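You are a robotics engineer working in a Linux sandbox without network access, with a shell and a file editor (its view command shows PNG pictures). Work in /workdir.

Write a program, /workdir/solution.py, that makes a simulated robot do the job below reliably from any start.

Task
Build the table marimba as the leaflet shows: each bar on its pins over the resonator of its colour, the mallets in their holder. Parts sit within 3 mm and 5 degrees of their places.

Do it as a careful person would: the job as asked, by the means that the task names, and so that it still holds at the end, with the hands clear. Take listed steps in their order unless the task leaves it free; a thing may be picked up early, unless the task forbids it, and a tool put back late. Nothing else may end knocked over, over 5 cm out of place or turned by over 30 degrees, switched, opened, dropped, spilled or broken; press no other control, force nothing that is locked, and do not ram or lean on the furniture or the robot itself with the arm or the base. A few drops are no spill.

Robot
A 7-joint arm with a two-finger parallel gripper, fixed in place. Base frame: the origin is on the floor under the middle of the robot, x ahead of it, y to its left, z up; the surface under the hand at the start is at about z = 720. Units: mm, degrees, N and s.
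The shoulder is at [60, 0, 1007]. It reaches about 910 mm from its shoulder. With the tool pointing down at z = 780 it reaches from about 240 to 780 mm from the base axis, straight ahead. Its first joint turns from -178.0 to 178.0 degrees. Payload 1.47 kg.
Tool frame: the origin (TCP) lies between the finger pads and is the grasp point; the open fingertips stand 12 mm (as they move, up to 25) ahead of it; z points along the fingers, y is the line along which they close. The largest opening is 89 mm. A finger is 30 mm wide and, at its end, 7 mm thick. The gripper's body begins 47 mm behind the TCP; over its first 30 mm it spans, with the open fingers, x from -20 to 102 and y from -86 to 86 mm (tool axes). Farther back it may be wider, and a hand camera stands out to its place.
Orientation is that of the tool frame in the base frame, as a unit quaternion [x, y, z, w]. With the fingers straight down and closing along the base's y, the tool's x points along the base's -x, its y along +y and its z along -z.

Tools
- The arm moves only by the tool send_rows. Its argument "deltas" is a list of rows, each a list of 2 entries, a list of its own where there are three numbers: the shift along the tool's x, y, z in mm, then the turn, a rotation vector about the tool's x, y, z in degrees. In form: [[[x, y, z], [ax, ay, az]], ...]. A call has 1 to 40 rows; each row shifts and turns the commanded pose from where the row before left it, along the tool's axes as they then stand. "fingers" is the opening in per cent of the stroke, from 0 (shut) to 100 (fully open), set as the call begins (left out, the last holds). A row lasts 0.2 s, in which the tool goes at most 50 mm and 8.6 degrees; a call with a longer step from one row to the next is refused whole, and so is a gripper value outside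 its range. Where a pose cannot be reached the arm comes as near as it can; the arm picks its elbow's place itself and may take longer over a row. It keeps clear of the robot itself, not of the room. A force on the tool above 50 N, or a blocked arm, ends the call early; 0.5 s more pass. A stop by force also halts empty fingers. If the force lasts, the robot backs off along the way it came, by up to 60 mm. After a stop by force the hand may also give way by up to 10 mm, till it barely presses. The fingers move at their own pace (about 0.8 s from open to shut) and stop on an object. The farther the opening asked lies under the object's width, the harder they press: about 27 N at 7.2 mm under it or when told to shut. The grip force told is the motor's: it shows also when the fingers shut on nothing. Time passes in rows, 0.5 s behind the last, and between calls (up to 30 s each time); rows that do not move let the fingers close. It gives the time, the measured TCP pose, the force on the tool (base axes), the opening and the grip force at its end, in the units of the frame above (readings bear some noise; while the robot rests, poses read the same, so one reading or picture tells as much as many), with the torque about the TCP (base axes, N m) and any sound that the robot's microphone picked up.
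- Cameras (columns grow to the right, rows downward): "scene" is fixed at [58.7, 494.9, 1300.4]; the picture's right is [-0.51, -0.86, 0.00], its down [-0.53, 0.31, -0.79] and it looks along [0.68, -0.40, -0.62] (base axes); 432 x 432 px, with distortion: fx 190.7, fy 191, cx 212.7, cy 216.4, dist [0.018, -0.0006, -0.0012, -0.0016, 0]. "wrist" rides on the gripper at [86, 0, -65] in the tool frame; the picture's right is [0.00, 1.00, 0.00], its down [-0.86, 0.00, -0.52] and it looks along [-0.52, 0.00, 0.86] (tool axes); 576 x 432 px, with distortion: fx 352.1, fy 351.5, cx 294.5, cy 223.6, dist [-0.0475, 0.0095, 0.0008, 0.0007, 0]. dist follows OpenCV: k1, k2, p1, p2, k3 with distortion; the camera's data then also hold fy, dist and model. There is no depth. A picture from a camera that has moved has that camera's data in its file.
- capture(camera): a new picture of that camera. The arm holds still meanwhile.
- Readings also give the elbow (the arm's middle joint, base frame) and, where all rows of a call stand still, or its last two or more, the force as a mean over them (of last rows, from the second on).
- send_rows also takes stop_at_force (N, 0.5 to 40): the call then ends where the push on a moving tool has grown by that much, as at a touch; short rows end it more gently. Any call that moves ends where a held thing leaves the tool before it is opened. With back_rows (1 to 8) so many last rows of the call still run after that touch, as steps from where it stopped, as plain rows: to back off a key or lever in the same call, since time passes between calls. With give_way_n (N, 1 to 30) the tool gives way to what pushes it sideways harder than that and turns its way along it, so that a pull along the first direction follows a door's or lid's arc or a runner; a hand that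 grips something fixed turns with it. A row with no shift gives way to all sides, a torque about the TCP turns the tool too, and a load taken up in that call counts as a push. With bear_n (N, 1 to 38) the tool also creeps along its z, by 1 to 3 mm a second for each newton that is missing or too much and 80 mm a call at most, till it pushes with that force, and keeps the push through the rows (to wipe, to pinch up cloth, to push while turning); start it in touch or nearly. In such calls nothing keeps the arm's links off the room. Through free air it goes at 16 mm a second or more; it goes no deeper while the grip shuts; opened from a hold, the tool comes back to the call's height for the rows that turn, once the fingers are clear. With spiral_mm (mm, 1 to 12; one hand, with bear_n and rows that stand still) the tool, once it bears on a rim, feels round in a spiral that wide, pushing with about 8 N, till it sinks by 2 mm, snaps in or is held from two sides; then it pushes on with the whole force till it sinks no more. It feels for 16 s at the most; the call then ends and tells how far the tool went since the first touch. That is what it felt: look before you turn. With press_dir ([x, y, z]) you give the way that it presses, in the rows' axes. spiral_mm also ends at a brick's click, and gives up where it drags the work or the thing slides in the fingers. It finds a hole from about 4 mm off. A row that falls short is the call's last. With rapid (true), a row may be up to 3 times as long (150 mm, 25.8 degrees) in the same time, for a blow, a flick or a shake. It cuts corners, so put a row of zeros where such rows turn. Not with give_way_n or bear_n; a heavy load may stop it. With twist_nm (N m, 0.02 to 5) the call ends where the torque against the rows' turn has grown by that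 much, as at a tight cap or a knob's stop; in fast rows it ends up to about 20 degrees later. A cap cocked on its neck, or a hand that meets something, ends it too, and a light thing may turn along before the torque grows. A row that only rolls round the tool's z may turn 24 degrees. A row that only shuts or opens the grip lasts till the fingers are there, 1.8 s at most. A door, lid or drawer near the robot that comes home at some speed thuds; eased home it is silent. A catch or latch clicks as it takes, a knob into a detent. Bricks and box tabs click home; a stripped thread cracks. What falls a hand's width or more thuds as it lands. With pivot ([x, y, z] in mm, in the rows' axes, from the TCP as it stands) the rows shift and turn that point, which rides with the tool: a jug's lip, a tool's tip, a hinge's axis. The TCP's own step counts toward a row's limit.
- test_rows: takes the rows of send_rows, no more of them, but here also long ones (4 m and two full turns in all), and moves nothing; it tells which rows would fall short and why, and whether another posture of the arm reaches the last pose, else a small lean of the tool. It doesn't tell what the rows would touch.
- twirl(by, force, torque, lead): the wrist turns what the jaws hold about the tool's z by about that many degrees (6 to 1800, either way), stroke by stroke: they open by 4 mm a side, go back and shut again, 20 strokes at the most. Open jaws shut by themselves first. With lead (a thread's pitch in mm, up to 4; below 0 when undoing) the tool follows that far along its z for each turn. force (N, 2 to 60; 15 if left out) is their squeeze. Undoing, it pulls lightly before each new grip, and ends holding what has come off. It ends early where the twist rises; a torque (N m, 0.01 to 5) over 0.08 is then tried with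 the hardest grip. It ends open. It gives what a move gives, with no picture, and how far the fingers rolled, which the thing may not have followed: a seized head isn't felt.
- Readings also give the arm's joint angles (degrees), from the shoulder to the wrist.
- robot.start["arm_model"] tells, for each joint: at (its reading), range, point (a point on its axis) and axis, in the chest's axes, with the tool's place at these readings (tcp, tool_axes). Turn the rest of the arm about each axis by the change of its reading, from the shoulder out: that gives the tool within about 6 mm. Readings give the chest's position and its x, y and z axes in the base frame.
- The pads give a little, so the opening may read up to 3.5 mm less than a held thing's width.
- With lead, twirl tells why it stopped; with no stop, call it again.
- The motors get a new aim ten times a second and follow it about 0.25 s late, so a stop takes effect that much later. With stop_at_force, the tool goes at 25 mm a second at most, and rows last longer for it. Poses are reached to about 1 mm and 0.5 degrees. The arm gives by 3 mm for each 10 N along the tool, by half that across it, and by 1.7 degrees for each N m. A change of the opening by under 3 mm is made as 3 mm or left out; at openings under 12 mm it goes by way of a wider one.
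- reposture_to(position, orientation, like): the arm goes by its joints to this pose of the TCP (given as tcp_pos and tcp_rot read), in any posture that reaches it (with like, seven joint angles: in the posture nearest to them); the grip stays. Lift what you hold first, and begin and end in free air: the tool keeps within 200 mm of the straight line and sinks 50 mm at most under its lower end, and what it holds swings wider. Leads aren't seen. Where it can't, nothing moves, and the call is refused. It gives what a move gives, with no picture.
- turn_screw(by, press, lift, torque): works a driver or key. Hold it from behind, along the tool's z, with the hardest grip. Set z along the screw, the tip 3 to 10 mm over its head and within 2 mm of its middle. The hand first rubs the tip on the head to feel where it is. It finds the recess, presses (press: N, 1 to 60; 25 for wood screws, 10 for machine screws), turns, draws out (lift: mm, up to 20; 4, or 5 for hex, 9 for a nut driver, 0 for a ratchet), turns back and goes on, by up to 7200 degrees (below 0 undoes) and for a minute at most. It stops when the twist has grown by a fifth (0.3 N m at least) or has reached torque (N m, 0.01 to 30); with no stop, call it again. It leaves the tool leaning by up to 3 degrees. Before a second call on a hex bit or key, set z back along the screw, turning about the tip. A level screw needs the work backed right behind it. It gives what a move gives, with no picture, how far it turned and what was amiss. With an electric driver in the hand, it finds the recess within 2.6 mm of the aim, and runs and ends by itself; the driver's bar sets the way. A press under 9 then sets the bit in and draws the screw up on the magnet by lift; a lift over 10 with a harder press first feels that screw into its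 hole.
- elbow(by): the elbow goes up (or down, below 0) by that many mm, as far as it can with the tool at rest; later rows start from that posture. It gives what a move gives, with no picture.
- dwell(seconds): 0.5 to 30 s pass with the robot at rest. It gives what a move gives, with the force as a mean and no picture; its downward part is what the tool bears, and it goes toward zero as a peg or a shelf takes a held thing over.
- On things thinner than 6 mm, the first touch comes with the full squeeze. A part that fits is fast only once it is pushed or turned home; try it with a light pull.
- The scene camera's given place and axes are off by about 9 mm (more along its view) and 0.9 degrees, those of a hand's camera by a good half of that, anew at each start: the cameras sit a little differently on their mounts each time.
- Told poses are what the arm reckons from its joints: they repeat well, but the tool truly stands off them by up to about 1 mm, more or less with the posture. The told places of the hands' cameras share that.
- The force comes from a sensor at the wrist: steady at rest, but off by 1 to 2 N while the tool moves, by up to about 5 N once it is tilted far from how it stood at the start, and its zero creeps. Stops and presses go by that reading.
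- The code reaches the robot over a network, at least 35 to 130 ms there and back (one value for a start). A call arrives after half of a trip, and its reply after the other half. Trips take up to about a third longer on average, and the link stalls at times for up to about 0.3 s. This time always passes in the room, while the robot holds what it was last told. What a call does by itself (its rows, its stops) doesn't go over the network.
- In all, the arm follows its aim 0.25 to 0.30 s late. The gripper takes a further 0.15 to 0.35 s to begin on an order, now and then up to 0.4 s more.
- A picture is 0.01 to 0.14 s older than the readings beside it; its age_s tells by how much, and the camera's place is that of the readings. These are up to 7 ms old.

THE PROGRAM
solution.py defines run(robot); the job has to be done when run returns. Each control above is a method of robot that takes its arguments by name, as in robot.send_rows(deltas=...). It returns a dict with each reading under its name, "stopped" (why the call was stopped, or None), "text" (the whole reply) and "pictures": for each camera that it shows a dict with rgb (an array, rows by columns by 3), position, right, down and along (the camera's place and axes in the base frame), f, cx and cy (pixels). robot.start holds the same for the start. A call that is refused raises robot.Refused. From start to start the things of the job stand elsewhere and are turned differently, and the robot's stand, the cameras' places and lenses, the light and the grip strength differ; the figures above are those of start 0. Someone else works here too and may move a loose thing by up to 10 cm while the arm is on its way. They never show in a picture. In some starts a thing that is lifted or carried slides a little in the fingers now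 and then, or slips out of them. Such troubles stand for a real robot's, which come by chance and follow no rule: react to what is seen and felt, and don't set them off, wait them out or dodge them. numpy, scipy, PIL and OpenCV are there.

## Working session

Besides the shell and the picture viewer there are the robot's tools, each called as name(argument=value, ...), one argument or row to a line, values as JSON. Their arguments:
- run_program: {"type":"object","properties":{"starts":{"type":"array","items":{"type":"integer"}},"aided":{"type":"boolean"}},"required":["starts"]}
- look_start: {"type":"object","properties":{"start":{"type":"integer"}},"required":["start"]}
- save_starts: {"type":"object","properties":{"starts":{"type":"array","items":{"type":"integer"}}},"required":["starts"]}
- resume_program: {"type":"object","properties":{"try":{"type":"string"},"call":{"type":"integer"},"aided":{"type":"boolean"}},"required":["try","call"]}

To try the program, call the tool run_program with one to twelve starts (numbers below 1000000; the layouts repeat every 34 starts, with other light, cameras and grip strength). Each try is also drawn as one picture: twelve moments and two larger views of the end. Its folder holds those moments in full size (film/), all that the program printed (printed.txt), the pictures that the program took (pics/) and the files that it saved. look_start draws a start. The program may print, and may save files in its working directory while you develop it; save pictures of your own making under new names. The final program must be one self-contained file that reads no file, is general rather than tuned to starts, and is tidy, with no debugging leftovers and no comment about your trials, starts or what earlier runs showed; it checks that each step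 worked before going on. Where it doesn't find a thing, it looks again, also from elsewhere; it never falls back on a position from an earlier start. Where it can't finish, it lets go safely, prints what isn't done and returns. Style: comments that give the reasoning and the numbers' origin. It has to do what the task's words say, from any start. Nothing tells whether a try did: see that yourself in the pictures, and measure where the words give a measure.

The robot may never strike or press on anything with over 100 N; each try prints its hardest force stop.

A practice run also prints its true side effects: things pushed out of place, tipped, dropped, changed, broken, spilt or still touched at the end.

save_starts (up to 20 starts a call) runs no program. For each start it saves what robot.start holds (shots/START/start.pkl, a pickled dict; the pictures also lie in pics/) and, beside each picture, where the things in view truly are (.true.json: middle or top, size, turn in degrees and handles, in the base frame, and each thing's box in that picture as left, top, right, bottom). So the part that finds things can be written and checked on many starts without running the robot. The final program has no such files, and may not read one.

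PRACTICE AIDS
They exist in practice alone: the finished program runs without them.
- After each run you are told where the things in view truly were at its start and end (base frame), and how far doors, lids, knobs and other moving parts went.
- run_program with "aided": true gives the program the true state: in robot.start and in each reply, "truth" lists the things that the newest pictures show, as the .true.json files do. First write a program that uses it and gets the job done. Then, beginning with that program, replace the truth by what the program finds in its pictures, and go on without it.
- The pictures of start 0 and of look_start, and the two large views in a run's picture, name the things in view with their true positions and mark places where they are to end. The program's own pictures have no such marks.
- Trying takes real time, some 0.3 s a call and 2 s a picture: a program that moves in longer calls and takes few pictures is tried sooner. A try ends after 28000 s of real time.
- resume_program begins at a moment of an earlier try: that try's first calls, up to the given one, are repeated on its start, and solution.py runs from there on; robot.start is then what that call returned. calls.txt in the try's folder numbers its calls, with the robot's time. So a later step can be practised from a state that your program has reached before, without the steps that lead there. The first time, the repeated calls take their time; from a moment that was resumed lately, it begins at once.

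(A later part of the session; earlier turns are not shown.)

```bash
cd /workdir && cat src/d_finding.py
```

```text
# ----------------------------------------------------------------------------------------------- finding


class Part:
    """One of the kit's loose parts: its shape, where it was last seen (or None) and whether it is built in."""

    def __init__(self, kind, shape, colour=None):
        self.kind, self.shape, self.colour = kind, shape, colour
        self.name = f"{colour} {kind}" if colour in COLOURS else kind
        self.at, self.done = None, False
        self.grips = self.spare_grips = self.seen = self.origin = None
        self.moves, self.cornered = 0, False
        self.failed = []        # the tool's poses in grips and drags that came to nothing

    def ways_to_lie(self):
        """Rotations that the part may rest in, near enough for a search to take over."""
        if self.kind == "bar":
            return [rot(yaw * Z) @ rot(pitch * Y) @ rot(roll * X)
                    for yaw, pitch, roll in lattice(range(0, 180, 9), (-9, 0, 9), (-22, 0, 22, 90))]
        rolls = range(0, 90, 15) if self.kind == "resonator" else [0]
        standing = [rot(tip * X) @ rot(roll * Z) for tip in (0, 180) for roll in rolls]
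        return standing + [rot(yaw * Z) @ rot(tilt * Y) for yaw, tilt in lattice(range(0, 360, 10), (8, 72, 88, 104))]


def patch_rays(picture, paint):
    """The rays to the patches of a paint, each patch's width and area per mm of its distance, and its purity.

    Paint is purer than wood of the same hue, and black purer than shade: cutting at several levels of purity
    parts a patch from such neighbours in any light.
    """
    soft = cv2.GaussianBlur(picture.rgb, (0, 0), 0.8) / 255
    purity = 0.9 - 3 * soft.max(2) if paint == "black" else np.ptp(soft, axis=2)
    rows = [np.zeros((0, 6))]
    for level in (0, 0.3, 0.42, 0.54, 0.66):
        mask = (picture.paints[PAINTS.index(paint)] > 0.5) & (purity > level)
        _, labels, stats, _ = cv2.connectedComponentsWithStats(mask.astype(np.uint8))
        mean = np.bincount(labels.ravel(), purity.ravel()) / np.maximum(stats[:, 4], 1)
        rows.append(np.c_[stats, mean][1:][stats[1:, 4] > 25])
    rows = np.vstack(rows)
    rows = rows[rows[:, 4] > 0.25 * rows[:, 2:4].max(1) ** 2]       # not a streak
    rays = picture.rays(rows[:, :2] + (rows[:, 2:4] - 1) / 2) if len(rows) else np.zeros((0, 3))
    return rays, rows[:, 2:4].max(1) / picture.focal[0], rows[:, 4] / picture.focal[0] ** 2, rows[:, 5]


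def colour_seeds(paint, pictures, boxes, around, reach):
    """Where rays to patches of a paint meet, within reach of a place, each with one of its rays; likeliest first."""
    patches = [patch_rays(picture, paint) for picture in pictures]
    heights = TABLE_Z + np.arange(6, 230, 3.0)
    seeds = []
    for picture, found in zip(pictures, patches):
        for ray, width, area, purity in zip(*found):
            depth = (heights - picture.eye[2]) / min(ray[2], -0.1)
            points = picture.eye + depth[:, None] * ray
            # A band, a collar, a head or half a bar shows as a patch 12 to 80 mm across.
            points = points[(area * depth ** 2 > 70) & (width * depth > 12) & (width * depth < 80) & (depth > 60) &
                            (np.linalg.norm(points[:, :2] - around[:2], axis=1) < reach)]
            if not len(points):
                continue
            votes = np.zeros((2, len(points)))
            for other, (rays, *_) in zip(pictures, patches):
                miss = np.linalg.norm(np.cross((points - other.eye)[:, None], rays), axis=2).min(1, initial=99)
                vote = np.exp(-(miss / 9) ** 2)
                votes += vote, np.maximum(other.sees(points, boxes), vote)
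            merit = votes[0] / (votes[1] + 1)
            seeds.append((merit.max() + purity * (paint in COLOURS), points[merit.argmax()], ray))
    chosen = []
    for _, point, ray in sorted(seeds, key=lambda seed: -seed[0]):
        if all(np.linalg.norm(point - other) > 14 for other, _ in chosen):
            chosen.append((point, ray))
    return chosen[:8 if paint in COLOURS else 24]


def specks(paint, pictures, boxes, tray):
    """Up to three places on the table where pictures agree on a trace of a paint that no known thing explains."""
    places = apply(tray, lattice(range(-330, 330, 8), range(-640, 641, 8), [10]))
    votes, views = np.zeros((2, len(places)))
    for picture in pictures:
        clear = picture.clear_down_to(TABLE_Z + 10, boxes.pick(boxes.middle[:, 2] > TABLE_Z + 5).grown(6))
        trace = cv2.dilate(picture.paints[PAINTS.index(paint)].astype(np.float32) * clear, np.ones((21, 21)))
        pixels, inside = picture.project(places)
        column, row = np.rint(pixels * inside[:, None]).astype(int).T
        votes, views = votes + inside * trace[row, column], views + inside * clear[row, column]
    merit, found = votes / (np.maximum(views, votes) + 1), []
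    while len(found) < 3 and merit.max() > 0.25:
        found.append(places[merit.argmax()])
        merit[np.linalg.norm(places - found[-1], axis=1) < 100] = 0
    return found


def colour_guesses(part, paint, seed, ray):
    """The part with its painted spot at the seed, or farther along the ray so that it rests on table or tray."""
    guesses = spread_over([seed - 3 * Z], part.ways_to_lie())
    if part.kind == "resonator":        # upside down, its tube hides most of the collar: the patch is off its middle
        upturned = spread_over(seed + lattice(range(-12, 13, 4), range(-12, 13, 4), [0]),
                               [rot(180 * X) @ rot(roll * Z) for roll in range(0, 90, 15)])
        guesses = np.concatenate([guesses, upturned]) @ pose(COLLAR / 2 * Z)
    if paint == "rosewood":             # the patch is the wood on one side of the band
        guesses = np.concatenate([guesses @ pose(end * (part.shape.length / 4 + 6) * X) for end in (1, -1)])
    above = part.shape.boxes.lowest(guesses) - TABLE_Z - TRAY_TOP / 2
    resting = guesses.copy()
    resting[:, :3, 3] += above[:, None] * ray / -min(ray[2], -0.1)
    return np.concatenate([guesses[above > -12], resting])


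def line_guesses(part, pictures, around, reach):
    """Poses of a rail or the panel along each long straight edge in the pictures."""
    # Each way to lie: the roll about the part's length, its middle's height and its upper edges' height.
    ways = [(0, 7, 14), (90, 7, 14), (-90, 7, 14)] if part.kind == "rail" else [(0, 24, 48), (90, 3, 6)]
    guesses = []
    for picture in pictures:
        outline = cv2.Canny(cv2.GaussianBlur(picture.rgb, (0, 0), 0.8).astype(np.uint8), 50, 110)
        lines = cv2.HoughLinesP(outline, 1, np.pi / 360, 50, minLineLength=70, maxLineGap=8)
        for ends, (roll, middle, top), floor in itertools.product([] if lines is None else lines, ways, (0, TRAY_TOP)):
            rays = picture.rays(ends)
            one, other = picture.eye + rays * (TABLE_Z + floor + top - picture.eye[2]) / np.minimum(rays[:, 2:], -0.1)
            slack = (part.shape.length - np.linalg.norm(other - one)) / 2
            if not -10 < slack < 130:
                continue
            along = unit(other - one)
            axes = np.c_[along, np.cross(Z, along), Z]
            side = abs(part.shape.corners[0] @ rot(roll * X)[1]) if roll else abs(part.shape.corners[0, 1])
            offsets = lattice(np.arange(-max(slack, 0) - 4, max(slack, 0) + 5, 8), (-side, side), [middle - top])
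            guesses.append(spread_over((one + other) / 2 + offsets @ axes.T, [axes @ rot(roll * X)]))
    guesses = np.concatenate(guesses) if guesses else np.zeros((0, 4, 4))
    return guesses[np.linalg.norm(guesses[:, :2, 3] - around[:2], axis=1) < reach]


def nearest_views(pictures, place, boxes, most=3):
    """The nearest few pictures that have a clear sight of a place."""
    probe = place + lattice((-15, 15), (-15, 15), [15])
    able = [picture for picture in pictures if picture.sees(probe, boxes).sum() > 1]
    return sorted(able, key=lambda picture: np.linalg.norm(picture.eye - place))[:most]


def settle(part, guess, pictures, boxes, play=LOOSE, reaches=WIDE):
    """Fits a loose part and settles what pictures leave open. Gives the pose and its Match."""
    at = fit(part.shape, guess, pictures, boxes, reaches, play)
    if part.kind == "bar" and at[2, 2] < 0:
        at = at @ turn(180 * X)         # both faces look alike
    if part.kind == "mallet":           # its roll is free: x is made level
        level = unit(np.cross(Y if at[2, 2] > 0.9 else Z, at[:3, 2]))
        at = pose(at[:3, 3], np.c_[level, np.cross(at[:3, 2], level), at[:3, 2]])
    match = Match(part.shape, at, pictures, boxes)
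    # What seems nearly level most likely is level, and rests on what is under it. From above, the lean of a
    # tube or a stick on its point is hardest to tell, but it can hardly have one; next comes a rail's roll.
    axis = abs(at[2, :3]).argmax()
    up = unit(at[:3, axis] * np.sign(at[2, axis]) + part.shape.droop * at[:3, 2])
    if angle(up, Z) < (18 if axis == 2 and part.kind in ("resonator", "mallet") else 8 if part.kind == "rail" else 3):
        level = nudge(at, 0 * Z, angle(up, Z) * unit(np.cross(up, Z)))
        floors = boxes.tops_near(apply(at, part.shape.corners.mean(0)), part.shape.length / 2)
        lowest = part.shape.boxes.lowest(level)
        step = min(floors - lowest, key=abs, default=9)
        rests = abs(step) < (4.4 if part.kind == "mallet" else 2.5) or lowest < TABLE_Z
        level = fit(part.shape, nudge(level, rests * step * Z), pictures, boxes, WIDE[3:],
                    (*play[:2], 0.001 if rests else play[2], 0.02, 0.02, 10))
        other = Match(part.shape, level, pictures, boxes)
        sunk = rests and step > 1 and part.kind != "mallet"         # no fit, however good, puts it into the floor
        if other.edges > match.edges - 0.1 or sunk:
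            return level, other
    return at, match


def find(part, pictures, boxes, around, reach, seat):
    """The poses within reach of a place that the pictures bear out for a part, each with its Match."""
    def tried(groups):
        rough = []
        for guesses, views, spread in groups:
            if views and len(guesses):
                search = Search(part.shape, views, boxes, np.median(guesses[:, 2, 3]))
                rough += zip(*search.best(guesses, spread, 14 if len(groups) == 1 else 3))
        rough = [(guess, nearest_views(pictures, guess[:3, 3], boxes, 4))
                 for guess, _ in sorted(rough, key=lambda pair: -pair[1])[:14]]
        fits = [settle(part, guess, views, boxes) for guess, views in rough if views]
        return [(at, match) for at, match in fits if match.good and part.shape.boxes.lowest(at) > TABLE_Z - 6]

    if part.kind in ("rail", "panel"):
        views = nearest_views(pictures, around, boxes, 5) or pictures
        found = tried([(line_guesses(part, views, around, reach), views, (5, 5, 2, 1, 1, 1))])
        # It may also have dropped on its way into its seat, and hang there askew.
        askew = seat @ spread_over(lattice(range(-32, 33, 8), [0], range(-18, 61, 6)),
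                                   [rot(pitch * Y) for pitch in range(-24, 25, 3)])
        deepest = part.shape.boxes.gaps(boxes, seat)[0] - 3        # its slots or holes are not in the boxes
        askew = askew[part.shape.boxes.gaps(boxes, askew) > deepest]
        hanging = tried([(askew, nearest_views(pictures, seat[:3, 3], NOTHING, 4), (2, 2, 3, 1, 1, 1))])
        return ([(at, match) for at, match in found if match.ends > 0.66] +
                [(at, match) for at, match in hanging if match.ends > 0.4])
    # Glare can wash a colour out; a resonator's black mouth and a bar's dark wood still show then.
    for paint in [part.colour] + {"resonator": ["black"], "bar": ["rosewood"], "mallet": []}[part.kind]:
        found = tried([(colour_guesses(part, paint, seed, ray), nearest_views(pictures, seed, boxes), (4, 4, 4, 6, 6, 6))
                       for seed, ray in colour_seeds(paint, pictures, boxes, around, reach)])
        if found:
            break
    if part.kind == "mallet":       # in its holder, its head is seen against the dark bars
        found += tried([(leanings(seat), nearest_views(pictures, seat[:3, 3], boxes), (1, 1, 0, 0.5, 0.5, 0))])
    return found


def packed(part, frame, pictures, boxes):
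    """The same as find, for the places that the tray has for rails, panel and mallets."""
    places = {"rail": [(-168, -5, 7), (-210, -5, 7)], "panel": [(-124, -5, 24)], "mallet": [(15, -430, 147), (-55, -430, 147)]}
    found = []
    for place in places.get(part.kind, []):
        guess = frame @ pose(place + TRAY_TOP * Z, rot(90 * Z))
        views = nearest_views(pictures, guess[:3, 3], boxes, 4)
        if views:
            found.append(settle(part, guess, views, boxes, (4, 4, 1, 1, 1, 5) if part.kind == "mallet" else LOOSE))
    return [(at, match) for at, match in found if match.score > 1.1]


def leanings(upright):
    """The poses of a mallet in a hole: 1.8 mm of play over 25 mm let it lean by 4 degrees."""
    leans = [rot(lean) for lean in lattice(np.linspace(-3, 3, 4), np.linspace(-3, 3, 4), [0])]
    return upright @ spread_over([-130 * Z], leans) @ pose(130 * Z)


def find_leaflet(frame, pictures):
    """The leaflet stands behind the frame and leans away from it. Gives its pose and its Match."""
    boxes = FRAME.boxes.at(frame)
    guesses = frame @ spread_over(lattice(np.arange(90, 330, 8), np.arange(-300, 301, 10), [0]),
                                  [rot(yaw * Z) @ rot(LEAFLET_LEAN * Y) for yaw in range(-24, 25, 3)])
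    guess = Search(LEAFLET, pictures, boxes, TABLE_Z).best(guesses, (4, 4, 1, 0, 0, 1), 4)[0][0]
    at = fit(LEAFLET, guess, pictures, boxes, play=(10, 10, 3, 0.3, 2, 5))
    return at, Match(LEAFLET, at, pictures, boxes, within=2)


def kit():
    return ([Part("resonator", resonator_shape(colour), colour) for colour in COLOURS] +
            [Part("panel", panel_shape())] + [Part("rail", rail_shape()) for _ in range(2)] +
            [Part("bar", bar_shape(colour), colour) for colour in COLOURS] +
            [Part("mallet", mallet_shape(), "black") for _ in range(2)])
```

```bash
cd /workdir && cat src/e_arm.py src/f_grips.py
```

```text
# --------------------------------------------------------------------------------------------------- arm

STILL = [[0, 0, 0], [0, 0, 0]]


class Trouble(Exception):
    """A step did not work out. The job looks again and tries anew."""


def between(start, end, share):
    shift, vector = difference(start, end)
    return nudge(start, share * shift, share * vector)


def raised(matrix, height):
    return nudge(matrix, height * Z)


def rows_along(way):
    steps = [inverse(one) @ other for one, other in zip(way, way[1:])]
    return [[step[:3, 3].tolist(), rot_vector(step[:3, :3]).tolist()] for step in steps]


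class Arm:
    """The arm's kinematics, the pose last commanded (aim) and the latest readings."""

    def __init__(self, robot):
        self.robot, self.reading = robot, robot.start
        model, chest = robot.start["arm_model"], np.array(robot.start["chest position"])
        self.zero, self.points, self.axes = np.array(model["at"]), model["point"] + chest, unit(np.array(model["axis"]))
        self.tip = pose(model["tcp"] + chest, Rotation.from_matrix(np.transpose(model["tool_axes"])).as_matrix())
        self.limits = np.array(model["range"]) + np.outer((4, 4, 4, 9, 4, 4, 4), (1, -1))   # the model is not exact
        self.limits[1, 0] = -48     # leaning back farther, the arm folds up against its own stand
        self.limits[3, 0] = 27      # by the model, the arm is at full stretch with the elbow at 23 degrees
        self.limits[5, 0] = 18      # with the sixth joint near 0 the wrist is straight, and may flip over
        # A mast rises from the stand's back corner, on the scene camera's side. The elbow must keep 140 mm off it.
        self.mast = np.array([-150, np.copysign(190, robot.start["pictures"]["scene"]["position"][1])])
        self.mount, self.miss, self.comparisons = MOUNT, np.zeros(3), []
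        self.aim = self.tool

    @property
    def tool(self):
        return pose(self.reading["tcp_pos"] + self.miss, Rotation.from_quat(self.reading["tcp_rot"]).as_matrix())

    @property
    def joints(self):
        return np.array(self.reading["joint angles"], float)

    @property
    def opening(self):
        return self.reading["grip_width"]

    @property
    def wrench(self):
        return np.array([self.reading["force"], self.reading["torque"]], float)

    def compare(self, told):
        """Learns from the camera's told poses where its mount is, and by how much the tool misses what it is told.

        The one offset turns with the tool and the other does not, which tells them apart. They are up to 8 mm and
        0.7 mm, and each move ends some 0.45 mm off by chance.
        """
        offset = (told @ inverse(MOUNT))[:3, 3] - (self.aim[:3, 3] - self.miss)
        self.comparisons.append(np.c_[self.aim[:3, :3], X, Y, offset])
        rows = np.vstack(self.comparisons + [np.c_[np.diag(0.45 / np.array((8, 8, 8, 0.7, 0.7))), np.zeros(5)]])
        offsets = np.linalg.lstsq(rows[:, :5], rows[:, 5], rcond=None)[0]
        self.aim = nudge(self.aim, np.r_[offsets[3:], 0] - self.miss)
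        self.mount, self.miss = pose(offsets[:3]) @ MOUNT, np.r_[offsets[3:], 0]

    def chain(self, joints):
        """The tool's pose, and a point on each joint's axis and its direction, at these joint angles."""
        carried, points, axes = np.eye(4), [], []
        for point, axis, by in zip(self.points, self.axes, joints - self.zero):
            points.append(apply(carried, point))
            axes.append(carried[:3, :3] @ axis)
            turned = rot(by * axis)
            carried = carried @ pose(point - turned @ point, turned)
        return carried @ self.tip, np.array(points), np.array(axes)

    def solve(self, target, joints):
        """Joint angles near the given ones that reach a pose, or None. The third joint, the spare one, stays."""
        joints = np.array(joints, float)
        for _ in range(30):
            tool, points, axes = self.chain(joints)
            shift, vector = difference(tool, target)
            error = np.r_[shift, 300 * np.radians(vector)]      # a turn counts as at a lever of 300 mm
            if np.linalg.norm(error) < 1:
                return joints
            jacobian = np.c_[np.cross(axes, tool[:3, 3] - points), 300 * axes].T * (1, 1, 0, 1, 1, 1, 1)
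            step = np.degrees(jacobian.T @ np.linalg.solve(jacobian @ jacobian.T + 100 * np.eye(6), error))
            joints += step * min(1, 25 / abs(step).max())
        return None

    def allows(self, joints):
        if joints is None or (joints < self.limits[:, 0]).any() or (joints > self.limits[:, 1]).any():
            return False
        return joints[1] > 0 or np.linalg.norm(self.chain(joints)[1][3, :2] - self.mast) > 140

    def near_enough(self, poses):
        """A quick test of reach for many poses. By the model the sixth joint lies 247 mm behind the TCP and 76 mm
        off the tool's axis, and gets 649 mm away from the shoulder."""
        local = np.einsum("...i,...ij->...j", self.points[0] - poses[..., :3, 3], poses[..., :3, :3])
        return np.hypot(np.hypot(local[..., 0], local[..., 1]) - 76, local[..., 2] + 247) < 649

    def reaches(self, poses):
        """Whether the arm gets to each of some poses without a change of posture."""
        return all(self.allows(self.solve(at, self.joints)) for at in poses)

    def posture(self, path):
        """The joint angles at each pose of a path that the arm can follow with its elbow up, or None."""
        target = path[0]
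        wrist = apply(target, -247 * Z) - self.points[0]
        if not self.near_enough(np.array(path)).all():
            return None
        for swing in (0, 35, -35):
            joints = np.array([np.degrees(np.arctan2(wrist[1], wrist[0])) - swing / 3, 10, swing, 90, 0, 70, 0])
            roll = self.chain(joints)[0][:3, :3].T @ target[:3, :3]
            joints[6] = np.degrees(np.arctan2(roll[1, 0] - roll[0, 1], roll[0, 0] + roll[1, 1]))
            joints = self.solve(target, joints)
            if joints is None:
                return None
            joints[6] = (joints[6] + 180) % 360 - 180
            along = [joints]
            while self.allows(along[-1]) and len(along) < len(path):
                along.append(self.solve(path[len(along)], along[-1]))
            if self.allows(along[-1]):
                return np.array(along)
        return None

    def forearm(self, joints):
        """A box round the forearm, which is some 110 mm thick."""
        _, points, axes = self.chain(joints)
        return Boxes.of([(-55, 55, -60, 60, -330, 50)]).at(
            pose(points[5], np.c_[np.cross(axes[5], axes[4]), axes[5], axes[4]]))

    def send(self, rows, **options):
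        try:
            self.reading = self.robot.send_rows(deltas=rows, **options)
        except self.robot.Refused as refusal:
            raise Trouble(f"a move was refused: {refusal}") from refusal
        return self.reading["stopped"]

    def slide(self, *targets, step=30.0, feel=None):
        """Goes in straight lines through poses, step mm a row. Says whether it got through.

        With feel it ends where the force has grown by that many N.
        """
        way = [self.aim]
        for target in targets:
            far, turned = apart(way[-1], target)
            count, start = max(1, int(np.ceil(max(far / step, turned / 6) - 0.01))), way[-1]
            way += [between(start, target, share) for share in np.arange(1, count + 1) / count]
        if apart(*way[-2:])[0] > 16:        # after a sudden stop the arm would swing on by some mm
            way[-1:-1] = [between(*way[-2:], share) for share in (0.6, 0.87)]
        rows = rows_along(way)
        for first in range(0, len(rows), 40):
            if self.send(rows[first:first + 40], **({"stop_at_force": feel} if feel else {})):
                self.aim = self.tool
                if feel:        # a touch leaves the aim on the line, as far along as the tool got
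                    line = way[-1][:3, 3] - way[0][:3, 3]
                    self.aim = between(way[0], way[-1], (self.tool[:3, 3] - way[0][:3, 3]) @ line / (line @ line))
                return False
        self.aim = targets[-1]
        return True

    def press(self, seconds, shift=0 * Z, **manner):
        """Bears straight down with 8 N, still or on its way, then eases off: the arm gives by 2.4 mm under that."""
        way = [nudge(self.aim, share * shift) for share in np.linspace(0, 1, round(seconds / 0.2) + 1)]
        stopped = self.send(rows_along(way), bear_n=8, press_dir=(-Z @ self.aim[:3, :3]).tolist(), **manner)
        if not stopped:
            self.send(rows_along([self.aim, raised(self.aim, 2)]))
        self.aim = self.tool

    def draw_up(self, height):
        """Rises slowly and gives way sideways, so that a part leaves a close hole without jamming in it."""
        count = int(np.clip(height / 3, 1, 40))
        self.send(rows_along([raised(self.aim, up) for up in np.linspace(0, height, count + 1)]), give_way_n=2)
        self.aim = self.tool

    def swing(self, target, joints, splits=2):
        """Goes to a pose by the joints. A swing that is refused as too wide is made in halves."""
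        try:
            self.reading = self.robot.reposture_to(position=(target[:3, 3] - self.miss).tolist(), like=joints.tolist(),
                                                   orientation=Rotation.from_matrix(target[:3, :3]).as_quat().tolist())
        except self.robot.Refused:
            middle = (self.joints + joints) / 2
            return (splits > 0 and self.swing(self.chain(middle)[0], middle, splits - 1)
                    and self.swing(target, joints, splits - 1))
        self.aim = self.tool if self.reading["stopped"] else target
        return not self.reading["stopped"]

    def close_gently(self):
        """Shuts the fingers and lets the hand centre itself on a part that cannot come to meet it."""
        self.send([STILL] * 9, fingers=0, give_way_n=1.5)
        self.aim = self.tool

    def fingers(self, opening):
        """Sets the opening in mm; the stroke is 89 mm, and the fingers end 0.4 mm short of what is asked."""
        self.send([STILL], fingers=float(np.clip((opening + 0.4) / 0.89, 0, 100)) if opening else 0)


# ------------------------------------------------------------------------------------------------- grips

STEEPEST = 66       # the tool's greatest tilt, in degrees: flatter, the hand meets the table
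LOOK_BACK = 75      # how far back from a grip the camera looks at the part: it is then in the picture's middle
LIFT = 45           # takes a part out of the tray's deepest socket, 30 mm
HOVER = 12          # how high a part is held over what takes it, for a look
LET_GO = 6          # the fingers open by this much to let go: 3 mm a side fits between collars, 13 mm apart


def grips_on(shape, block, across, anchors, depths, least=50):
    """Grips on two opposite faces of a block of a shape (a row for Boxes.of), which close along axis across.

    The fingertips pass each of the anchors by each of the depths, from all sides round that axis, and the
    pads must cover least square mm.
    Gives the width, the tool's poses in the part's frame and a cost that falls with the pads' hold.
    """
    block, closing = np.reshape(block, (3, 2)), np.eye(3)[across]
    width = np.ptp(block[across])
    square_on = np.c_[np.cross(closing, -Z), closing, -Z] if across < 2 else np.c_[Y, Z, X]
    turns = [square_on @ rot(tilt * Y) @ rot(flip * Z) for tilt in range(0, 360, 10) for flip in (0, 180)]
    offsets = lattice((-7, 0, 7), [0], np.array(depths) - fingertip(width))
    holds = (spread_over(anchors, turns)[:, None] @ spread_over(offsets, [np.eye(3)])).reshape(-1, 4, 4)
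    face = lattice(*([0] if axis == across else np.arange(low + 1, high, 2) for axis, (low, high) in enumerate(block)))
    local = np.einsum("nki,nij->nkj", face - holds[:, None, :3, 3], holds[:, :3, :3]) - fingertip(width) * Z
    touched = (abs(local[..., 0]) < 15) & (local[..., 2] < 0) & (local[..., 2] > -30)
    area = 4.0 * touched.sum(1) + 1e-6
    lever = np.linalg.norm(4 * touched @ face / area[:, None] - shape.corners.mean(0), axis=1)
    cost = 250 / area + (lever / 60) ** 2 + 0.1 * np.tile(abs(offsets[:, 0]) > 0, len(holds) // len(offsets))
    able = area > least
    able[able] = hand_boxes(width + 1).gaps(shape.boxes, holds[able], 1) > 0
    return width, holds[able], cost[able]


def grips(part):
    """The families of grips that can set a part in its place, and of those that can only move it elsewhere."""
    shape = part.shape
    if part.kind == "resonator":
        collar, tube = (-16, 16, -16, 16, -COLLAR, 0), (-13, 13, -13, 13, TAPER - shape.length, -COLLAR)
        along = np.outer(np.linspace(-32, TAPER + 4 - shape.length, 3), Z)
        # With no room beside it, the collar's 3 mm ledge can be pinched. The depths keep the fingertips 0.6 mm off
        # the tube as they come from 0, 10, 20, 30 and 40 degrees round it.
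        pinch = grips_on(shape, collar, 2, [-COLLAR / 2 * Z], (-13.6, -15.7, -17.3, -18.4, -19), least=10)
        return ([grips_on(shape, collar, across, [-6 * Z], (0, 3, 6, 10)) for across in (0, 1)],
                [grips_on(shape, tube, across, along, (-7, 0, 6)) for across in (0, 1)] + [pinch])
    if part.kind == "bar":
        half = shape.length / 2
        along = np.outer((0, -18, 18, -36, 36, 10 - half, half - 10), X)
        return [grips_on(shape, (-half, half, -14, 14, -6, 6), 1, along, (-3.8, -1, 1, 3))], []
    if part.kind == "rail":
        return [grips_on(shape, (-184, 184, -7, 7, -7, 7), 1, np.outer((0, -40, 40), X), (-3.4, -1.5, 1, 3.5))], []
    if part.kind == "panel":
        return [grips_on(shape, (-169, 169, -3, 3, -24, 24), 1, np.outer((0, -40, 40), X), (-6, 0))], []
    width, holds, cost = grips_on(shape, (-12, 12, -12, 12, -12, 12), 0, [0 * Z], (8, 14))
    rolls = range(0, 180, 30)           # a mallet's head is round
    holds, cost = np.concatenate([turn(roll * Z) @ holds for roll in rolls]), np.tile(cost, len(rolls))
    # To aim its point the camera has to see it: between the picture's top, 31 degrees up, and the head in the middle.
    point = apply(np.linalg.inv(holds @ MOUNT), [-147 * Z])[:, 0]
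    in_sight = abs(np.degrees(np.arctan2(point[:, 1], point[:, 2])) + 13) < 17
    return [(width, holds[in_sight], cost[in_sight])], [(width, holds[~in_sight], cost[~in_sight])]


def seats(part, frame, side):
    """The poses in which a part is in its place, all alike to the eye. Of twins, side 1 is the farther one."""
    y = PITCH * (3 - COLOURS.index(part.colour)) if part.colour in COLOURS else 0
    place, yaw, symmetry = {
        "resonator": ((0, y, RACK_TOP + COLLAR), 0, 90),
        "panel": ((SLOT_X, 0, SLOT_FLOOR + 24), 90, 180),
        "rail": ((side * RAIL_X, 0, WALL_TOP + 7), 90 - side * np.degrees(np.arctan(RAIL_SLOPE)), 180),
        "bar": ((0, y, WALL_TOP + 14 + 6), 0, 180),
        "mallet": ((side * HOLDER_X, HOLDER_Y, HOLDER_TOP - HOLDER_DEPTH + 147), 0, 30)}[part.kind]
    turns = [rot((yaw + more) * Z) @ rot(flip * X) for more in range(0, 360, symmetry)
             for flip in ((0, 180) if part.kind == "panel" else (0,))]
    return frame @ spread_over([place], turns)


def way_in(part):
    """How far a part goes down from where it first meets what takes it, to its seat."""
    return {"resonator": part.shape.length - COLLAR, "panel": WALL_TOP - SLOT_FLOOR, "rail": DOWEL_TOP - WALL_TOP,
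            "bar": PIN, "mallet": HOLDER_DEPTH}[part.kind]


def tilts(poses):
    return np.degrees(np.arccos(np.clip(-poses[..., 2, 2], -1, 1)))


class Planner:
    """Chooses how to grip a part so that the hand is free where it takes it and where it puts it."""

    def __init__(self, arm, fixed, loose, unknown, failed):
        self.arm, self.fixed, self.loose, self.unknown, self.failed = arm, fixed, loose, unknown, failed

    def crowding(self, paths, opening):
        """A cost for how near the hand comes to things along each path (n, k, 4, 4); infinite if too near.

        The fingers go by feel, so at a price they may come close to fixed things. Loose things, which a
        touch topples, and the hand's bulk, which is less well known, get more room.
        """
        fingers = finger_boxes(opening)
        hand = Boxes.join([fingers.pick(fingers.middle[:, 2] > -15), fingers.pick(fingers.middle[:, 2] <= -15).grown(2),
                           PALM.grown(3)])
        gaps = np.full((2, len(paths)), 20.0)
        for k in range(paths.shape[1]):
            for gap, boxes in zip(gaps, (self.fixed, self.loose)):
                able = (gaps[0] > 0.3) & (gaps[1] > 2.5)
                gap[able] = np.minimum(gap[able], hand.gaps(boxes, paths[able, k], 20))
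        able = (gaps[0] > 0.3) & (gaps[1] > 2.5)
        cost = np.full(len(paths), np.inf)
        cost[able] = (1.5 * np.exp((1.3 - gaps[0, able]) / 2) + 4 * (gaps[0, able] < 1.3) +
                      3 * np.exp((2.5 - gaps[1, able]) / 4) + 0.5 * (hand.gaps(self.unknown, paths[able, 0], 1) < 0))
        return cost

    def strain(self, path):
        """A cost for the arm's posture along a path; infinite if it cannot follow it or the forearm hits."""
        joints = self.arm.posture(path)
        if joints is None or self.arm.forearm(joints[0]).gaps(Boxes.join([self.fixed, self.loose]), np.eye(4))[0] < 10:
            return np.inf
        bent_back = max(0.0, abs(joints[0, 4]) - 90)        # with its wrist bent back, the arm can hardly raise the hand
        if bent_back and self.arm.posture([path[0], raised(path[-1], 75), raised(path[-1], 150)]) is None:
            return np.inf
        spare = np.minimum(joints - self.arm.limits[:, 0], self.arm.limits[:, 1] - joints).min()
        return np.exp(-spare / 8) + 0.3 * (joints[0, 6] / 170) ** 2 + abs(joints[0, 2]) / 70 + bent_back / 10

    def takings(self, at, width, holds):
        """For each grip on a part at a pose: its path (grip, way down, way up), its cost and the best opening."""
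        tools = at @ holds
        paths = np.stack([tools @ pose(-back * Z) for back in (0, LOOK_BACK / 3, 2 * LOOK_BACK / 3, LOOK_BACK)] +
                         [pose(up * Z) @ tools for up in (LIFT / 2, LIFT)], 1)
        able = (tilts(tools) < STEEPEST) & self.arm.near_enough(paths).all(1)
        cost, openings = np.where(able, (tilts(tools) / 40) ** 2, np.inf), np.full(len(holds), 14.0)
        for failed in self.failed:      # a grip within 25 mm and some 20 degrees of one that failed may fail again
            cost += 3 * (np.linalg.norm((tools - failed)[:, :3] * (36, 36, 36, 1), axis=(1, 2)) < 25)
        cost[able] += self.crowding(paths[able][:, [0, 4, 5]], width) / 2
        able = np.isfinite(cost)
        # Seven millimetres a side forgive any error of sight; where room is short, half of that will do.
        wide, narrow = (self.crowding(paths[able, :4], width + more) / 2 for more in (14, 7))
        cost[able] += np.minimum(wide, narrow + 0.5)
        openings[able] = np.where(wide < narrow + 0.5, 14, 7)
        return paths, cost, width + openings

    def puttings(self, goals, drops, rise, width, holds):
        """For each grip and each goal: the cost, and the least of the drops that leaves the fingers room."""
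        tools = goals[None] @ holds[:, None]
        cost, drop = np.full(tools.shape[:2], np.inf), np.zeros(tools.shape[:2])
        able = (tilts(tools) < STEEPEST) & self.arm.near_enough(tools) & self.arm.near_enough(pose(rise * Z) @ tools)
        for height in drops:
            paths = np.stack([pose(up * Z) @ tools[able] for up in (height, height + 25, rise)], 1)
            trial = np.full_like(cost, np.inf)
            trial[able] = self.crowding(paths, width + LET_GO) + (tilts(tools[able]) / 40) ** 2 + (height > 0) + height / 8
            drop[trial < cost] = height
            cost = np.minimum(cost, trial)
        return cost, drop

    def choose(self, at, families, places):
        """The cheapest Plan to bring a part from a pose (None: it is in the hand) to one of its Places, or None."""
        options, (goals, drops, rise, watch, _) = [], places
        for width, holds, cost in families:
            able = (tilts(goals[None] @ holds[:, None]) < STEEPEST).any(1)
            holds, cost = holds[able], cost[able]
            paths, openings = [None] * len(holds), np.zeros(len(holds))
            if at is not None:
                paths, taking, openings = self.takings(at, width, holds)
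                cost = cost + taking
            able = np.argsort(cost)[:min(400, np.isfinite(cost).sum())]
            putting, drop = self.puttings(goals, drops, rise, width, holds[able])
            for row, goal in zip(*np.nonzero(np.isfinite(putting))):
                k = able[row]
                options.append(Plan(cost[k] + putting[row, goal], width, openings[k], holds[k], paths[k], goals[goal],
                                    drop[row, goal]))
        best, strains = None, {}
        for plan in sorted(options, key=lambda option: option.cost):
            if len(strains) > 600 or (best and plan.cost > best.cost - 0.1):
                break
            tool = plan.goal @ plan.hold
            cost = plan.cost + 3 * self.fixed.hide(apply(raised(tool, rise), MOUNT[:3, 3]), watch).any()
            for path in ([] if at is None else [plan.path[[0, 3, 5]]]) + [np.array([tool, raised(tool, rise)])]:
                key = np.r_[path[0, :3, 3] / 12, path[0, :3, :3].ravel() * 20].round().tobytes()    # near poses share it
                if key not in strains and cost < np.inf:
                    strains[key] = self.strain(path)
                cost += strains.get(key, np.inf)
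            if cost < (best.cost if best else np.inf):
                best = plan._replace(cost=cost)
        return best

    def dragging(self, shape, at, ground):
        """The tool's path (over, on and after) to drag a lying part into the open by the shut fingertips, or None.

        The spot that is pressed needs a free way; the rest can trail round a corner, but is better off without.
        """
        things, drags = Boxes.join([self.fixed, self.loose]), []
        tall = things.pick(things.middle[:, 2] + things.half[:, 2] > TABLE_Z + 30)
        middle = shape.ends.mean(0)
        for spot in apply(at, middle + 0.6 * np.r_[shape.ends - middle, [0 * Z]]):      # pressed at an end, it would tip
            spot[2] = shape.boxes.at(at).tops_near(spot, 0).max()
            piece = Boxes.of([(-13, 13, -13, 13, shape.boxes.lowest(at) + 2 - spot[2], 0)])
            for heading, far in itertools.product(range(0, 360, 15), (40, 70, 100)):
                shifts = spread_over(np.outer(np.linspace(0, far, 21), rot(heading * Z) @ X), [np.eye(3)])
                way = shifts @ pose(spot)
                gaps, whole = piece.gaps(things, way), shape.boxes.gaps(things, shifts @ raised(at, 2), 0)
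                if gaps.min() > min(gaps[0], 0) - 1 and piece.gaps(ground, way[-1])[0] < -13:
                    room = shape.boxes.gaps(tall, shifts[-1] @ at, 30)[0] + piece.gaps(tall, way[-1], 70)[0]
                    again = sum(np.linalg.norm((failed - way[-1])[:2, 3]) < 50 for failed in self.failed)
                    drags.append((far / 10 + 10 * (whole[0] - whole.min()) + 100 * again - room, way[::10, :3, 3]))
        turns = [rot(yaw * Z) @ rot((180 + pitch) * Y) @ rot(roll * X)
                 for yaw, pitch, roll in lattice(range(0, 360, 30), (0, 12, -12, 25, -25, 45, -45), (0, 20, -20, 38, -38))]
        tools = spread_over(7 * np.array([0 * Z, X, -X, Y, -Y]), turns)
        awkward = (tilts(tools) / 40) ** 2 + tools[:, :3, 3].any(1) / 2
        # Of slanting fingertips, the lowest edge or corner touches.
        corners = np.c_[-np.sign(tools[:, 2, :2].round(2)) * (13, 7), np.full(len(tools), fingertip(0))]
        tools[:, :3, 3] -= np.einsum("nij,nj->ni", tools[:, :3, :3], corners)
        for _, way in sorted(drags, key=lambda drag: drag[0])[:40]:
            paths = np.stack([pose(point) @ tools for point in (way[0] + LIFT * Z, *way, way[-1] + LIFT * Z)], 1)
            cost = self.crowding(paths, 0) + awkward
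            cost[np.argsort(cost)[40:]] = np.inf
            cost += [self.strain(path) if able else 0 for path, able in zip(paths, np.isfinite(cost))]
            if cost.min() < 10:
                return paths[cost.argmin(), [0, 1, 3]]
        return None


Plan = collections.namedtuple("Plan", "cost width opening hold path goal drop")
# Where a part may go, the heights it may drop from, the height of the way in, points that the camera should
# see from there, and whether that is its seat.
Places = collections.namedtuple("Places", "goals drops rise watch final")
```

```bash
cd /workdir && sed -n 1,350p src/g_job.py
```

```text
# --------------------------------------------------------------------------------------------------- job

# Views of the kit about the frame's origin: the camera's place, the point it looks at and its yaw. Together they
# show the tray and the table round it twice over, and the frame from four sides.
SURVEY = [((-80, 330, 450), (-60, 350, 20), 0), ((-10, 430, 400), (-30, 360, 20), 70), ((-30, 230, 370), (0, 60, 110), 90),
          ((-130, 0, 390), (20, 0, 110), 135), ((-110, 0, 410), (-150, 0, 20), 0), ((-30, -230, 370), (0, -60, 110), -90),
          ((-10, -410, 420), (-30, -340, 20), -70), ((-80, -320, 450), (-60, -340, 20), 0)]
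# The same for checking the work: from both ends and from the front.
INSPECTION = [((-60, 200, 400), (0, 50, 130), 60), ((-175, 0, 370), (-15, 0, 110), 135), ((-60, -250, 420), (0, -90, 130), -60)]


def viewpoint(eye, target, yaw):
    """The tool's pose that has the camera look from eye at target, the picture's top towards yaw."""
    along = unit(np.subtract(target, eye))
    right = unit(np.cross(along, rot(yaw * Z) @ X))
    return pose(eye, np.c_[right, np.cross(along, right), along]) @ inverse(MOUNT)


class Job:
    def __init__(self, robot):
        self.robot, self.arm, self.parts = robot, Arm(robot), kit()
        self.frame = self.tray = self.leaflet = None
        self.mount_error = np.eye(4)
        self.held = self.plan = None        # the part in the fingers, and the Plan that says how it is held
        self.held_width, self.overview = 0.0, []

    # ---- what is where

    def surroundings(self):
        """The boxes of table, tray and leaflet. Till they are found, all up to 200 mm over the table counts."""
        if self.tray is None:
            return Boxes.of([(150, 1200, -700, 700, 0, TABLE_Z + 200)])
        return Boxes.join([TRAY.at(self.tray)] + ([] if self.leaflet is None else [LEAFLET.boxes.at(self.leaflet)]))

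    def boxes_of(self, done, without=None):
        return Boxes.join(part.shape.boxes.at(part.at) for part in self.parts
                          if part.at is not None and part.done == done and part is not without)

    def fixed(self, without=None):
        """The boxes of what stays put: the surroundings, the frame and the parts that are built in."""
        frame = NOTHING if self.frame is None else FRAME.boxes.at(self.frame)
        return Boxes.join([self.surroundings(), frame, self.boxes_of(True, without)])

    def things(self, without=None):
        return Boxes.join([self.fixed(without), self.boxes_of(False, without)])

    def planner(self, part):
        return Planner(self.arm, self.fixed(part), self.boxes_of(False, part), BESIDE_TRAY.at(self.tray), part.failed)

    def look(self):
        data = self.robot.capture(camera="wrist")["pictures"]["wrist"]
        self.arm.compare(told_pose(data))
        return Picture(data, self.arm.opening, self.arm.mount, self.mount_error)

    def look_from(self, views):
        """Pictures from those of the views (eye, target, yaw) that the arm can take, at another yaw if need be."""
        pictures = []
        for eye, target, yaw in views:
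            for twist in (0, 30, -30, 60, -60):
                view = viewpoint(eye, target, yaw + twist)
                if self.load().gaps(self.things(), view)[0] < 20:
                    continue
                try:
                    self.travel(view)
                except Trouble:
                    continue
                pictures.append(self.look())
                break
        return pictures

    def look_all_over(self, shift=(0, 0, 0), twist=0):
        return self.look_from((apply(self.tray, np.add(eye, shift)), apply(self.tray, target), yaw + twist)
                              for eye, target, yaw in SURVEY)

    def find_the_frame(self):
        """Finds the frame from high up, then pins it down together with the camera's seat on the hand."""
        for attempt, (x, y) in enumerate(((520, 0), (520, 200), (520, -200), (400, 0), (620, 0))):
            for picture in self.look_from([((min(x, 540), y, 1270), (x, y, TABLE_Z), 0)]):
                yaws = np.arange(-30, 31, 2.5) if attempt else (-2.5, 0, 2.5)
                at, match = find_frame(picture, pose((x + 30, y, TABLE_Z)), 160, yaws)
                if match.edges > 0.8 and match.count > 150:
                    self.frame = self.tray = pose((*at[:2, 3], TABLE_Z), rot(rot_vector(at[:3, :3])[2] * Z))
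                    self.leaflet = find_leaflet(self.frame, [picture])[0]
                    self.overview = [picture] + self.look_all_over()
                    fitted = calibrate(self.frame, self.overview)
                    if fitted:
                        self.frame, self.mount_error = fitted
                        self.tray = self.frame
                        at, match = find_leaflet(self.frame, self.overview)
                        self.leaflet = at if match.good else None
                        return
        raise Trouble("the frame is not to be seen")

    def track_frame(self, pictures):
        """Measures the frame anew, as it has some 3 mm of play in the tray; what is built in goes with it.

        Seen together with a part it shares that picture's errors, and these drop out. But one picture may show few
        edges across the frame, so it takes several to tell of a larger shift.
        """
        boxes = Boxes.join([self.surroundings(), self.boxes_of(True), self.boxes_of(False)] +
                           ([self.held.shape.boxes.at(self.arm.tool @ inverse(self.plan.hold))] if self.held else []))
        searches = [(WIDE[2:], 0.3, 0.05)] + (len(pictures) > 1) * [((12, 9) + WIDE, 5, 0)]
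        fits = []
        for reaches, play, bonus in searches:
            at = fit(FRAME, self.frame, pictures, boxes, reaches, (play, play, 0.5, 0.03, 0.03, play / 6))
            fits.append((Match(FRAME, at, pictures, boxes).edges + bonus, at))
        edges, at = max(fits, key=lambda pair: pair[0])
        if edges > 0.55:
            shift, vector = difference(self.frame, at)
            before, self.frame = self.frame, nudge(self.frame, shift * (1, 1, 0), vector * Z)
            for part in self.parts:
                if part.done:
                    part.at = self.frame @ inverse(before) @ part.at

    def assign(self, sightings):
        """Gives each part the best of its sightings (part, pose, Match) that no other part has taken."""
        for part, at, _ in sorted(sightings, key=lambda sighting: -sighting[2].score - 0.3 * sighting[2].ends):
            # The leaflet's drawings are no parts.
            others = Boxes.join([other.shape.boxes.at(other.at) for other in self.parts if other.at is not None] +
                                ([] if self.leaflet is None else [LEAFLET.boxes.at(self.leaflet)]))
            others = others.pick(others.half[:, 0] > 2)         # a bar may well be on its pins
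            if part.at is None and part.shape.boxes.gaps(others, at)[0] > -4:
                part.at = at

    def missing(self):
        return [part for part in self.parts if part.at is None and part is not self.held]

    def locate(self, pictures, around=None, reach=750):
        """Looks in pictures for the parts whose place isn't known."""
        if around is None:
            around = apply(self.tray, (-100, 0, 0))
            self.assign([(part, *seen) for part in self.missing()
                         for seen in packed(part, self.tray, pictures, self.things())])
        # A part that another one hides matches only once that one is known, so there are several rounds.
        wanted = None
        while wanted != self.missing():
            wanted, things = self.missing(), self.things()
            found = {name: find(part, pictures, things, around, reach, self.places(part).goals[0])
                     for name, part in {part.name: part for part in wanted}.items()}
            self.assign([(part, *seen) for part in wanted for seen in found[part.name]])

    def look_round(self, place, height, aside):
        """Looks at a place from two sides, from that high and that far aside, and checks the loose parts near it."""
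        target = np.r_[place[:2], TABLE_Z + 30]
        inward, far = -unit(target * (1, 1, 0)), np.linalg.norm(target[:2])
        eye = target + inward * (far - np.clip(far - 60, 430, 950 - height)) + height * Z       # where the arm gets to
        heading = np.degrees(np.arctan2(target[1], target[0]))
        self.recheck(self.look_from((eye + side * aside * np.cross(Z, inward), target, heading - side * 75)
                                    for side in (1, -1)), target, 250)

    def look_for(self, part, around):
        """Looks for a part where it was last, then all over from ever new places, and closely at traces of its paint."""
        if part.at is None and part.kind == "panel":        # from straight above it would be seen edge on
            self.recheck(self.look_at_frame(), self.frame[:3, 3], 250)
        if part.at is None and around is not None:
            self.look_round(around, 370, 70)
        for shift, twist in (((0, 0, 0), 0), ((-45, 0, 25), 25), ((50, 0, 0), -25)):
            if part.at is None:
                self.overview = self.look_all_over(shift, twist)
                self.recheck(self.overview, None, 750)
            if part.at is None and part.colour:
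                for place in specks(part.colour, self.overview, self.things(), self.tray):
                    if part.at is None:
                        self.look_round(place + shift, 270, 130 + twist)
        if part.at is None:
            raise Trouble(f"the {part.name} is not to be seen")

    def recheck(self, pictures, around, reach, closely=None):
        """Checks the loose parts that pictures should show; those that have been moved are looked for in them.

        The part to be checked closely is measured anew even if it seems to be where it was.
        """
        for part in self.parts:
            if part.at is None or part.done or (around is not None and np.linalg.norm(part.at[:3, 3] - around) > reach):
                continue
            boxes = self.things(part)
            views = nearest_views(pictures, part.at[:3, 3], boxes)
            match = Match(part.shape, part.at, views, boxes) if views else None
            if match and match.count > 25 and (part is closely or not match.confirms):
                # One picture tells height poorly, so unless it clearly says otherwise the height stays as known.
                kept = settle(part, part.at, views, boxes, (5, 5, 0.3, 0.7, 0.7, 6))
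                loose = settle(part, part.at, views, boxes, reaches=(12, 9) + WIDE)
                at, match = loose if loose[1].edges > kept[1].edges + 0.07 else kept
                if part.kind == "panel" and len(views) == 1:        # edge on, it tells nothing of a shift in its plane
                    at = fit(part.shape, part.at, views, boxes, WIDE, (0.02, 5, 0.02, 0.7, 0.01, 3), part.at[:3, :3])
                    match = Match(part.shape, at, views, boxes)
                if match.confirms:
                    part.at = at
                elif match.score < 0.7:
                    part.at = None
        if pictures and self.missing():
            self.locate(pictures, around, reach)

    # ---- getting about

    def load(self):
        """The boxes of the hand and of what it holds, in the tool's frame."""
        hand = hand_boxes(self.arm.opening)
        return Boxes.join([hand, self.held.shape.boxes.at(inverse(self.plan.hold))]) if self.held else hand

    def free(self, path, things, room):
        """Whether the load keeps that much room along a path, or no less than it has at the path's ends."""
        gaps = self.load().gaps(things, path)
        return gaps.min() > min(room, gaps[0] - 1, gaps[-1] - 1)

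    def ways_up(self, start, things, height):
        """Free straight ways (their middle and top) from a pose to where the load is above a height.

        Near full stretch the arm cannot rise straight up: the hand has to lean outward or come nearer in.
        """
        lift, outward = max(0.0, height - self.load().lowest(start)), unit(start[:3, 3] * (1, 1, 0))
        for inward, lean in ((0, 0), (0, 12), (50, 0), (0, 24), (100, 0), (50, 24), (160, 0), (-60, 0)):
            top = nudge(start, lift * Z - inward * outward, lean * np.cross(outward, Z))
            line = [between(start, top, share) for share in np.linspace(0, 1, 7)]
            if self.free(line, things, 6):
                yield line[3::3]

    def travel(self, target, then=None):
        """Goes to a pose, over the top of all things, in a posture from which the pose then is in reach too."""
        arm, things = self.arm, self.things()
        far, turned = apart(arm.aim, target)
        ahead = [target] + ([] if then is None else [then])
        if (far < 130 and turned < 20 and arm.reaches(ahead) and
                self.free([between(arm.aim, target, share) for share in np.linspace(0, 1, 8)], things, 6)):
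            return self.arrive(arm.slide(target))
        # The tallest things are the mallets: 170 mm in the tray and 220 mm in their holder.
        tallest = TABLE_Z + (220 if any(part.done and part.kind == "mallet" for part in self.parts) else 170)
        for height, by_home in itertools.product(tallest + np.array((35, 90, 170)), (False, True)):
            for way in self.ways_up(target, things, height):
                end, joints = way[-1], arm.posture(ahead[::-1] + way)
                if joints is not None:
                    break
            else:
                continue
            straight_up = raised(arm.aim, max(0.0, height - self.load().lowest(arm.aim)))
            start = next((way[-1] for way in self.ways_up(arm.aim, things, height) if arm.reaches(way)), straight_up)
            stops = [arm.solve(start, arm.joints), joints[-1]]
            stops[0] = arm.joints if stops[0] is None else stops[0]
            if by_home:         # a posture with the hand high and pointing down, halfway round
                stops.insert(1, np.mean(stops, 0) * (1, 0, 0, 0, 0, 0, 1) + (0, -10, 0, 90, 0, 80, 0))
            arcs = [[arm.chain(one + share * (other - one))[0] for share in np.linspace(0, 1, 20)]
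                    for one, other in zip(stops, stops[1:])]
            if all(self.free(arc, things, 22) for arc in arcs):
                if sum(apart(arm.aim, start)) > 3:
                    self.arrive(arm.slide(start, step=40))
                tops = [arc[-1] for arc in arcs[:-1]] + [end]
                if all(arm.swing(top, stop) for top, stop in zip(tops, stops[1:])):
                    return self.arrive(sum(apart(end, target)) < 0.1 or arm.slide(target, step=40))
                self.arrive(went=True)
        raise Trouble("there is no free way")

    def check_hold(self):
        part = self.held
        if part and self.arm.opening < self.held_width - 4:
            self.held_width, part.seen = self.arm.opening, self.arm.tool[:3, 3]
            if self.held_width > 4:
                raise Trouble(f"the fingers slipped onto a thinner piece of the {part.name}")
            self.held = None
            raise Trouble(f"the {part.name} slipped out of the fingers")

    def arrive(self, went):
        """Checks a move: the part is still held, nothing was in the way, and the tool is where it should be."""
        if apart(self.arm.tool, self.arm.aim)[0] > 2:
            self.arm.send([STILL] * 3)      # it may not have come to rest yet
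        self.check_hold()
        far, turned = apart(self.arm.tool, self.arm.aim)
        if far > 2 or turned > 1:       # more than the arm's usual error: it has been told something else
            self.arm.aim = self.arm.tool
        if not went or far > 6 or turned > 3:
            raise Trouble("a move was cut short")

    # ---- taking and putting

    def places(self, part):
        """The Places of a part's seat. Of twins, the first takes the farther seat unless it is at the nearer one."""
        def nearness(other):
            return apply(inverse(self.frame), other.at[:3, 3])[0] if other.at is not None else 0

        taken = [other for other in self.parts if other.name == part.name and other.done and other is not part]
        side = -np.sign(nearness(taken[0])) if taken else 1
        if not taken and part.at is not None and apart(part.at, seats(part, self.frame, -1)[0])[0] < 15:
            side = -1
        # A tube that is in its hole slides home by itself, so fingers held aslant may let go of it early.
        drops = (0, 5, 10, 15) if part.kind == "resonator" else (0,)
        goals, rise = seats(part, self.frame, side), way_in(part) + HOVER
        point = apply(raised(goals[0], rise), lattice((-6, 6), (-6, 6), [-147])) if part.kind == "mallet" else []
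        return Places(goals, drops, rise, point, True)

    def seat_near(self, part, at):
        return min(self.places(part).goals, key=lambda goal: sum(apart(goal, at)))

    def resting_places(self, part):
        """Places for laying a resonator or a mallet down on bare ground near by: first those from which a grip at
        45 degrees can take it and stand it up, then any."""
        planner, things, places = self.planner(part), self.things(part), self.places(part)
        upright = things.pick(things.middle[:, 2] > TABLE_Z + 5)
        spots = lattice(range(-260, 41, 30), (-540, -500, -300, 300, 360, 480, 520), [0])
        spots[:, 2] = np.where((abs(spots - TRAY.middle[1]) < TRAY.half[1])[:, :2].all(1), TRAY_TOP, 0)
        handy, bare = [], []
        # Near spots come first; beside the tray, the hand might meet things that are not of the kit.
        remote = np.linalg.norm(apply(self.tray, spots) - part.at[:3, 3], axis=1) + 2 * np.maximum(abs(spots[:, 1]) - 440, 0)
        for spot in apply(self.tray, spots[remote.argsort()]):
            yaws = np.degrees(np.arctan2(spot[1], spot[0])) + np.sign(spot[1]) * np.array((-60, 60, -100, 100, 0, 180))
            lying = spread_over([spot + (0.7 - part.shape.corners[0, 0]) * Z], [rot(yaw * Z) @ rot(-90 * Y) for yaw in yaws])
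            lying = [at for at in lying[part.shape.boxes.gaps(upright, lying) > 10] if self.bare(part, at)]
            bare += lying
            handy += itertools.islice((at for at in lying if planner.choose(at, part.grips, places)), 1)
            if len(handy) > 3:
                break
        rolls = [turn(np.degrees(part.shape.droop) * Y) @ turn(roll * Z) for roll in range(0, 360, 90)]
        return [Places(np.array([at @ roll for at in poses for roll in rolls]), (0, 4, 8), 40, [], False)
                for poses in (handy, bare) if poses]

    def bare(self, part, at):
        """Whether the ground under a pose is of one level and looks plain: no edge of anything, nothing unknown."""
        ground = apply(at, lattice([part.shape.corners[0, 0]], range(-24, 25, 6), range(-int(part.shape.length) - 10, 20, 6)))
        on_tray = (abs(apply(inverse(self.tray), ground) - TRAY.middle[1]) < TRAY.half[1] + 1)[:, :2].all(1)
        views = [view for view in self.overview if view.sees(ground + Z, self.things()).all()]
        if on_tray.any() != on_tray.all() or not views:
            return False
        colours = cv2.remap(views[0].rgb, views[0].project(ground)[0][None], None, cv2.INTER_LINEAR)[0]
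        tints = colours / (colours.sum(1, keepdims=True) + 1)       # shadows change the brightness alone
        return np.percentile(abs(tints - np.median(tints, 0)).max(1), 92) < 0.025

    def prepare(self, part):
        """A Plan for a part and its Places: its seat, or just a better place to take it from."""
        if part.grips is None:
            part.grips, part.spare_grips = grips(part)
        places = self.places(part)
        plan = self.planner(part).choose(part.at, part.grips, places)
        if part.spare_grips and (plan is None or (plan.cost > 10 and not part.moves)):
            for aside in self.resting_places(part) if part.moves < 4 else []:
                other = self.planner(part).choose(part.at, part.grips + part.spare_grips, aside)
                if other and (plan is None or other.cost < plan.cost - 3):
                    return other, aside
                if plan:
                    break
        return plan, places

    def face(self, part, before, on, opening):
        """Brings the hand before a part. Says whether a picture from there shows the part where it was thought."""
        arm, planned = self.arm, part.at
        if arm.opening > opening + 3 or (arm.opening < opening - 3 and self.load().lowest(arm.aim) > TABLE_Z + 150):
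            arm.fingers(opening)
        self.travel(before, on)
        if abs(arm.opening - opening) > 3:
            arm.fingers(opening)
        picture = self.look()
        self.recheck([picture], part.seen, 220, part)
        if part.at is None or not Match(part.shape, part.at, [picture], self.things(part)).confirms:
```

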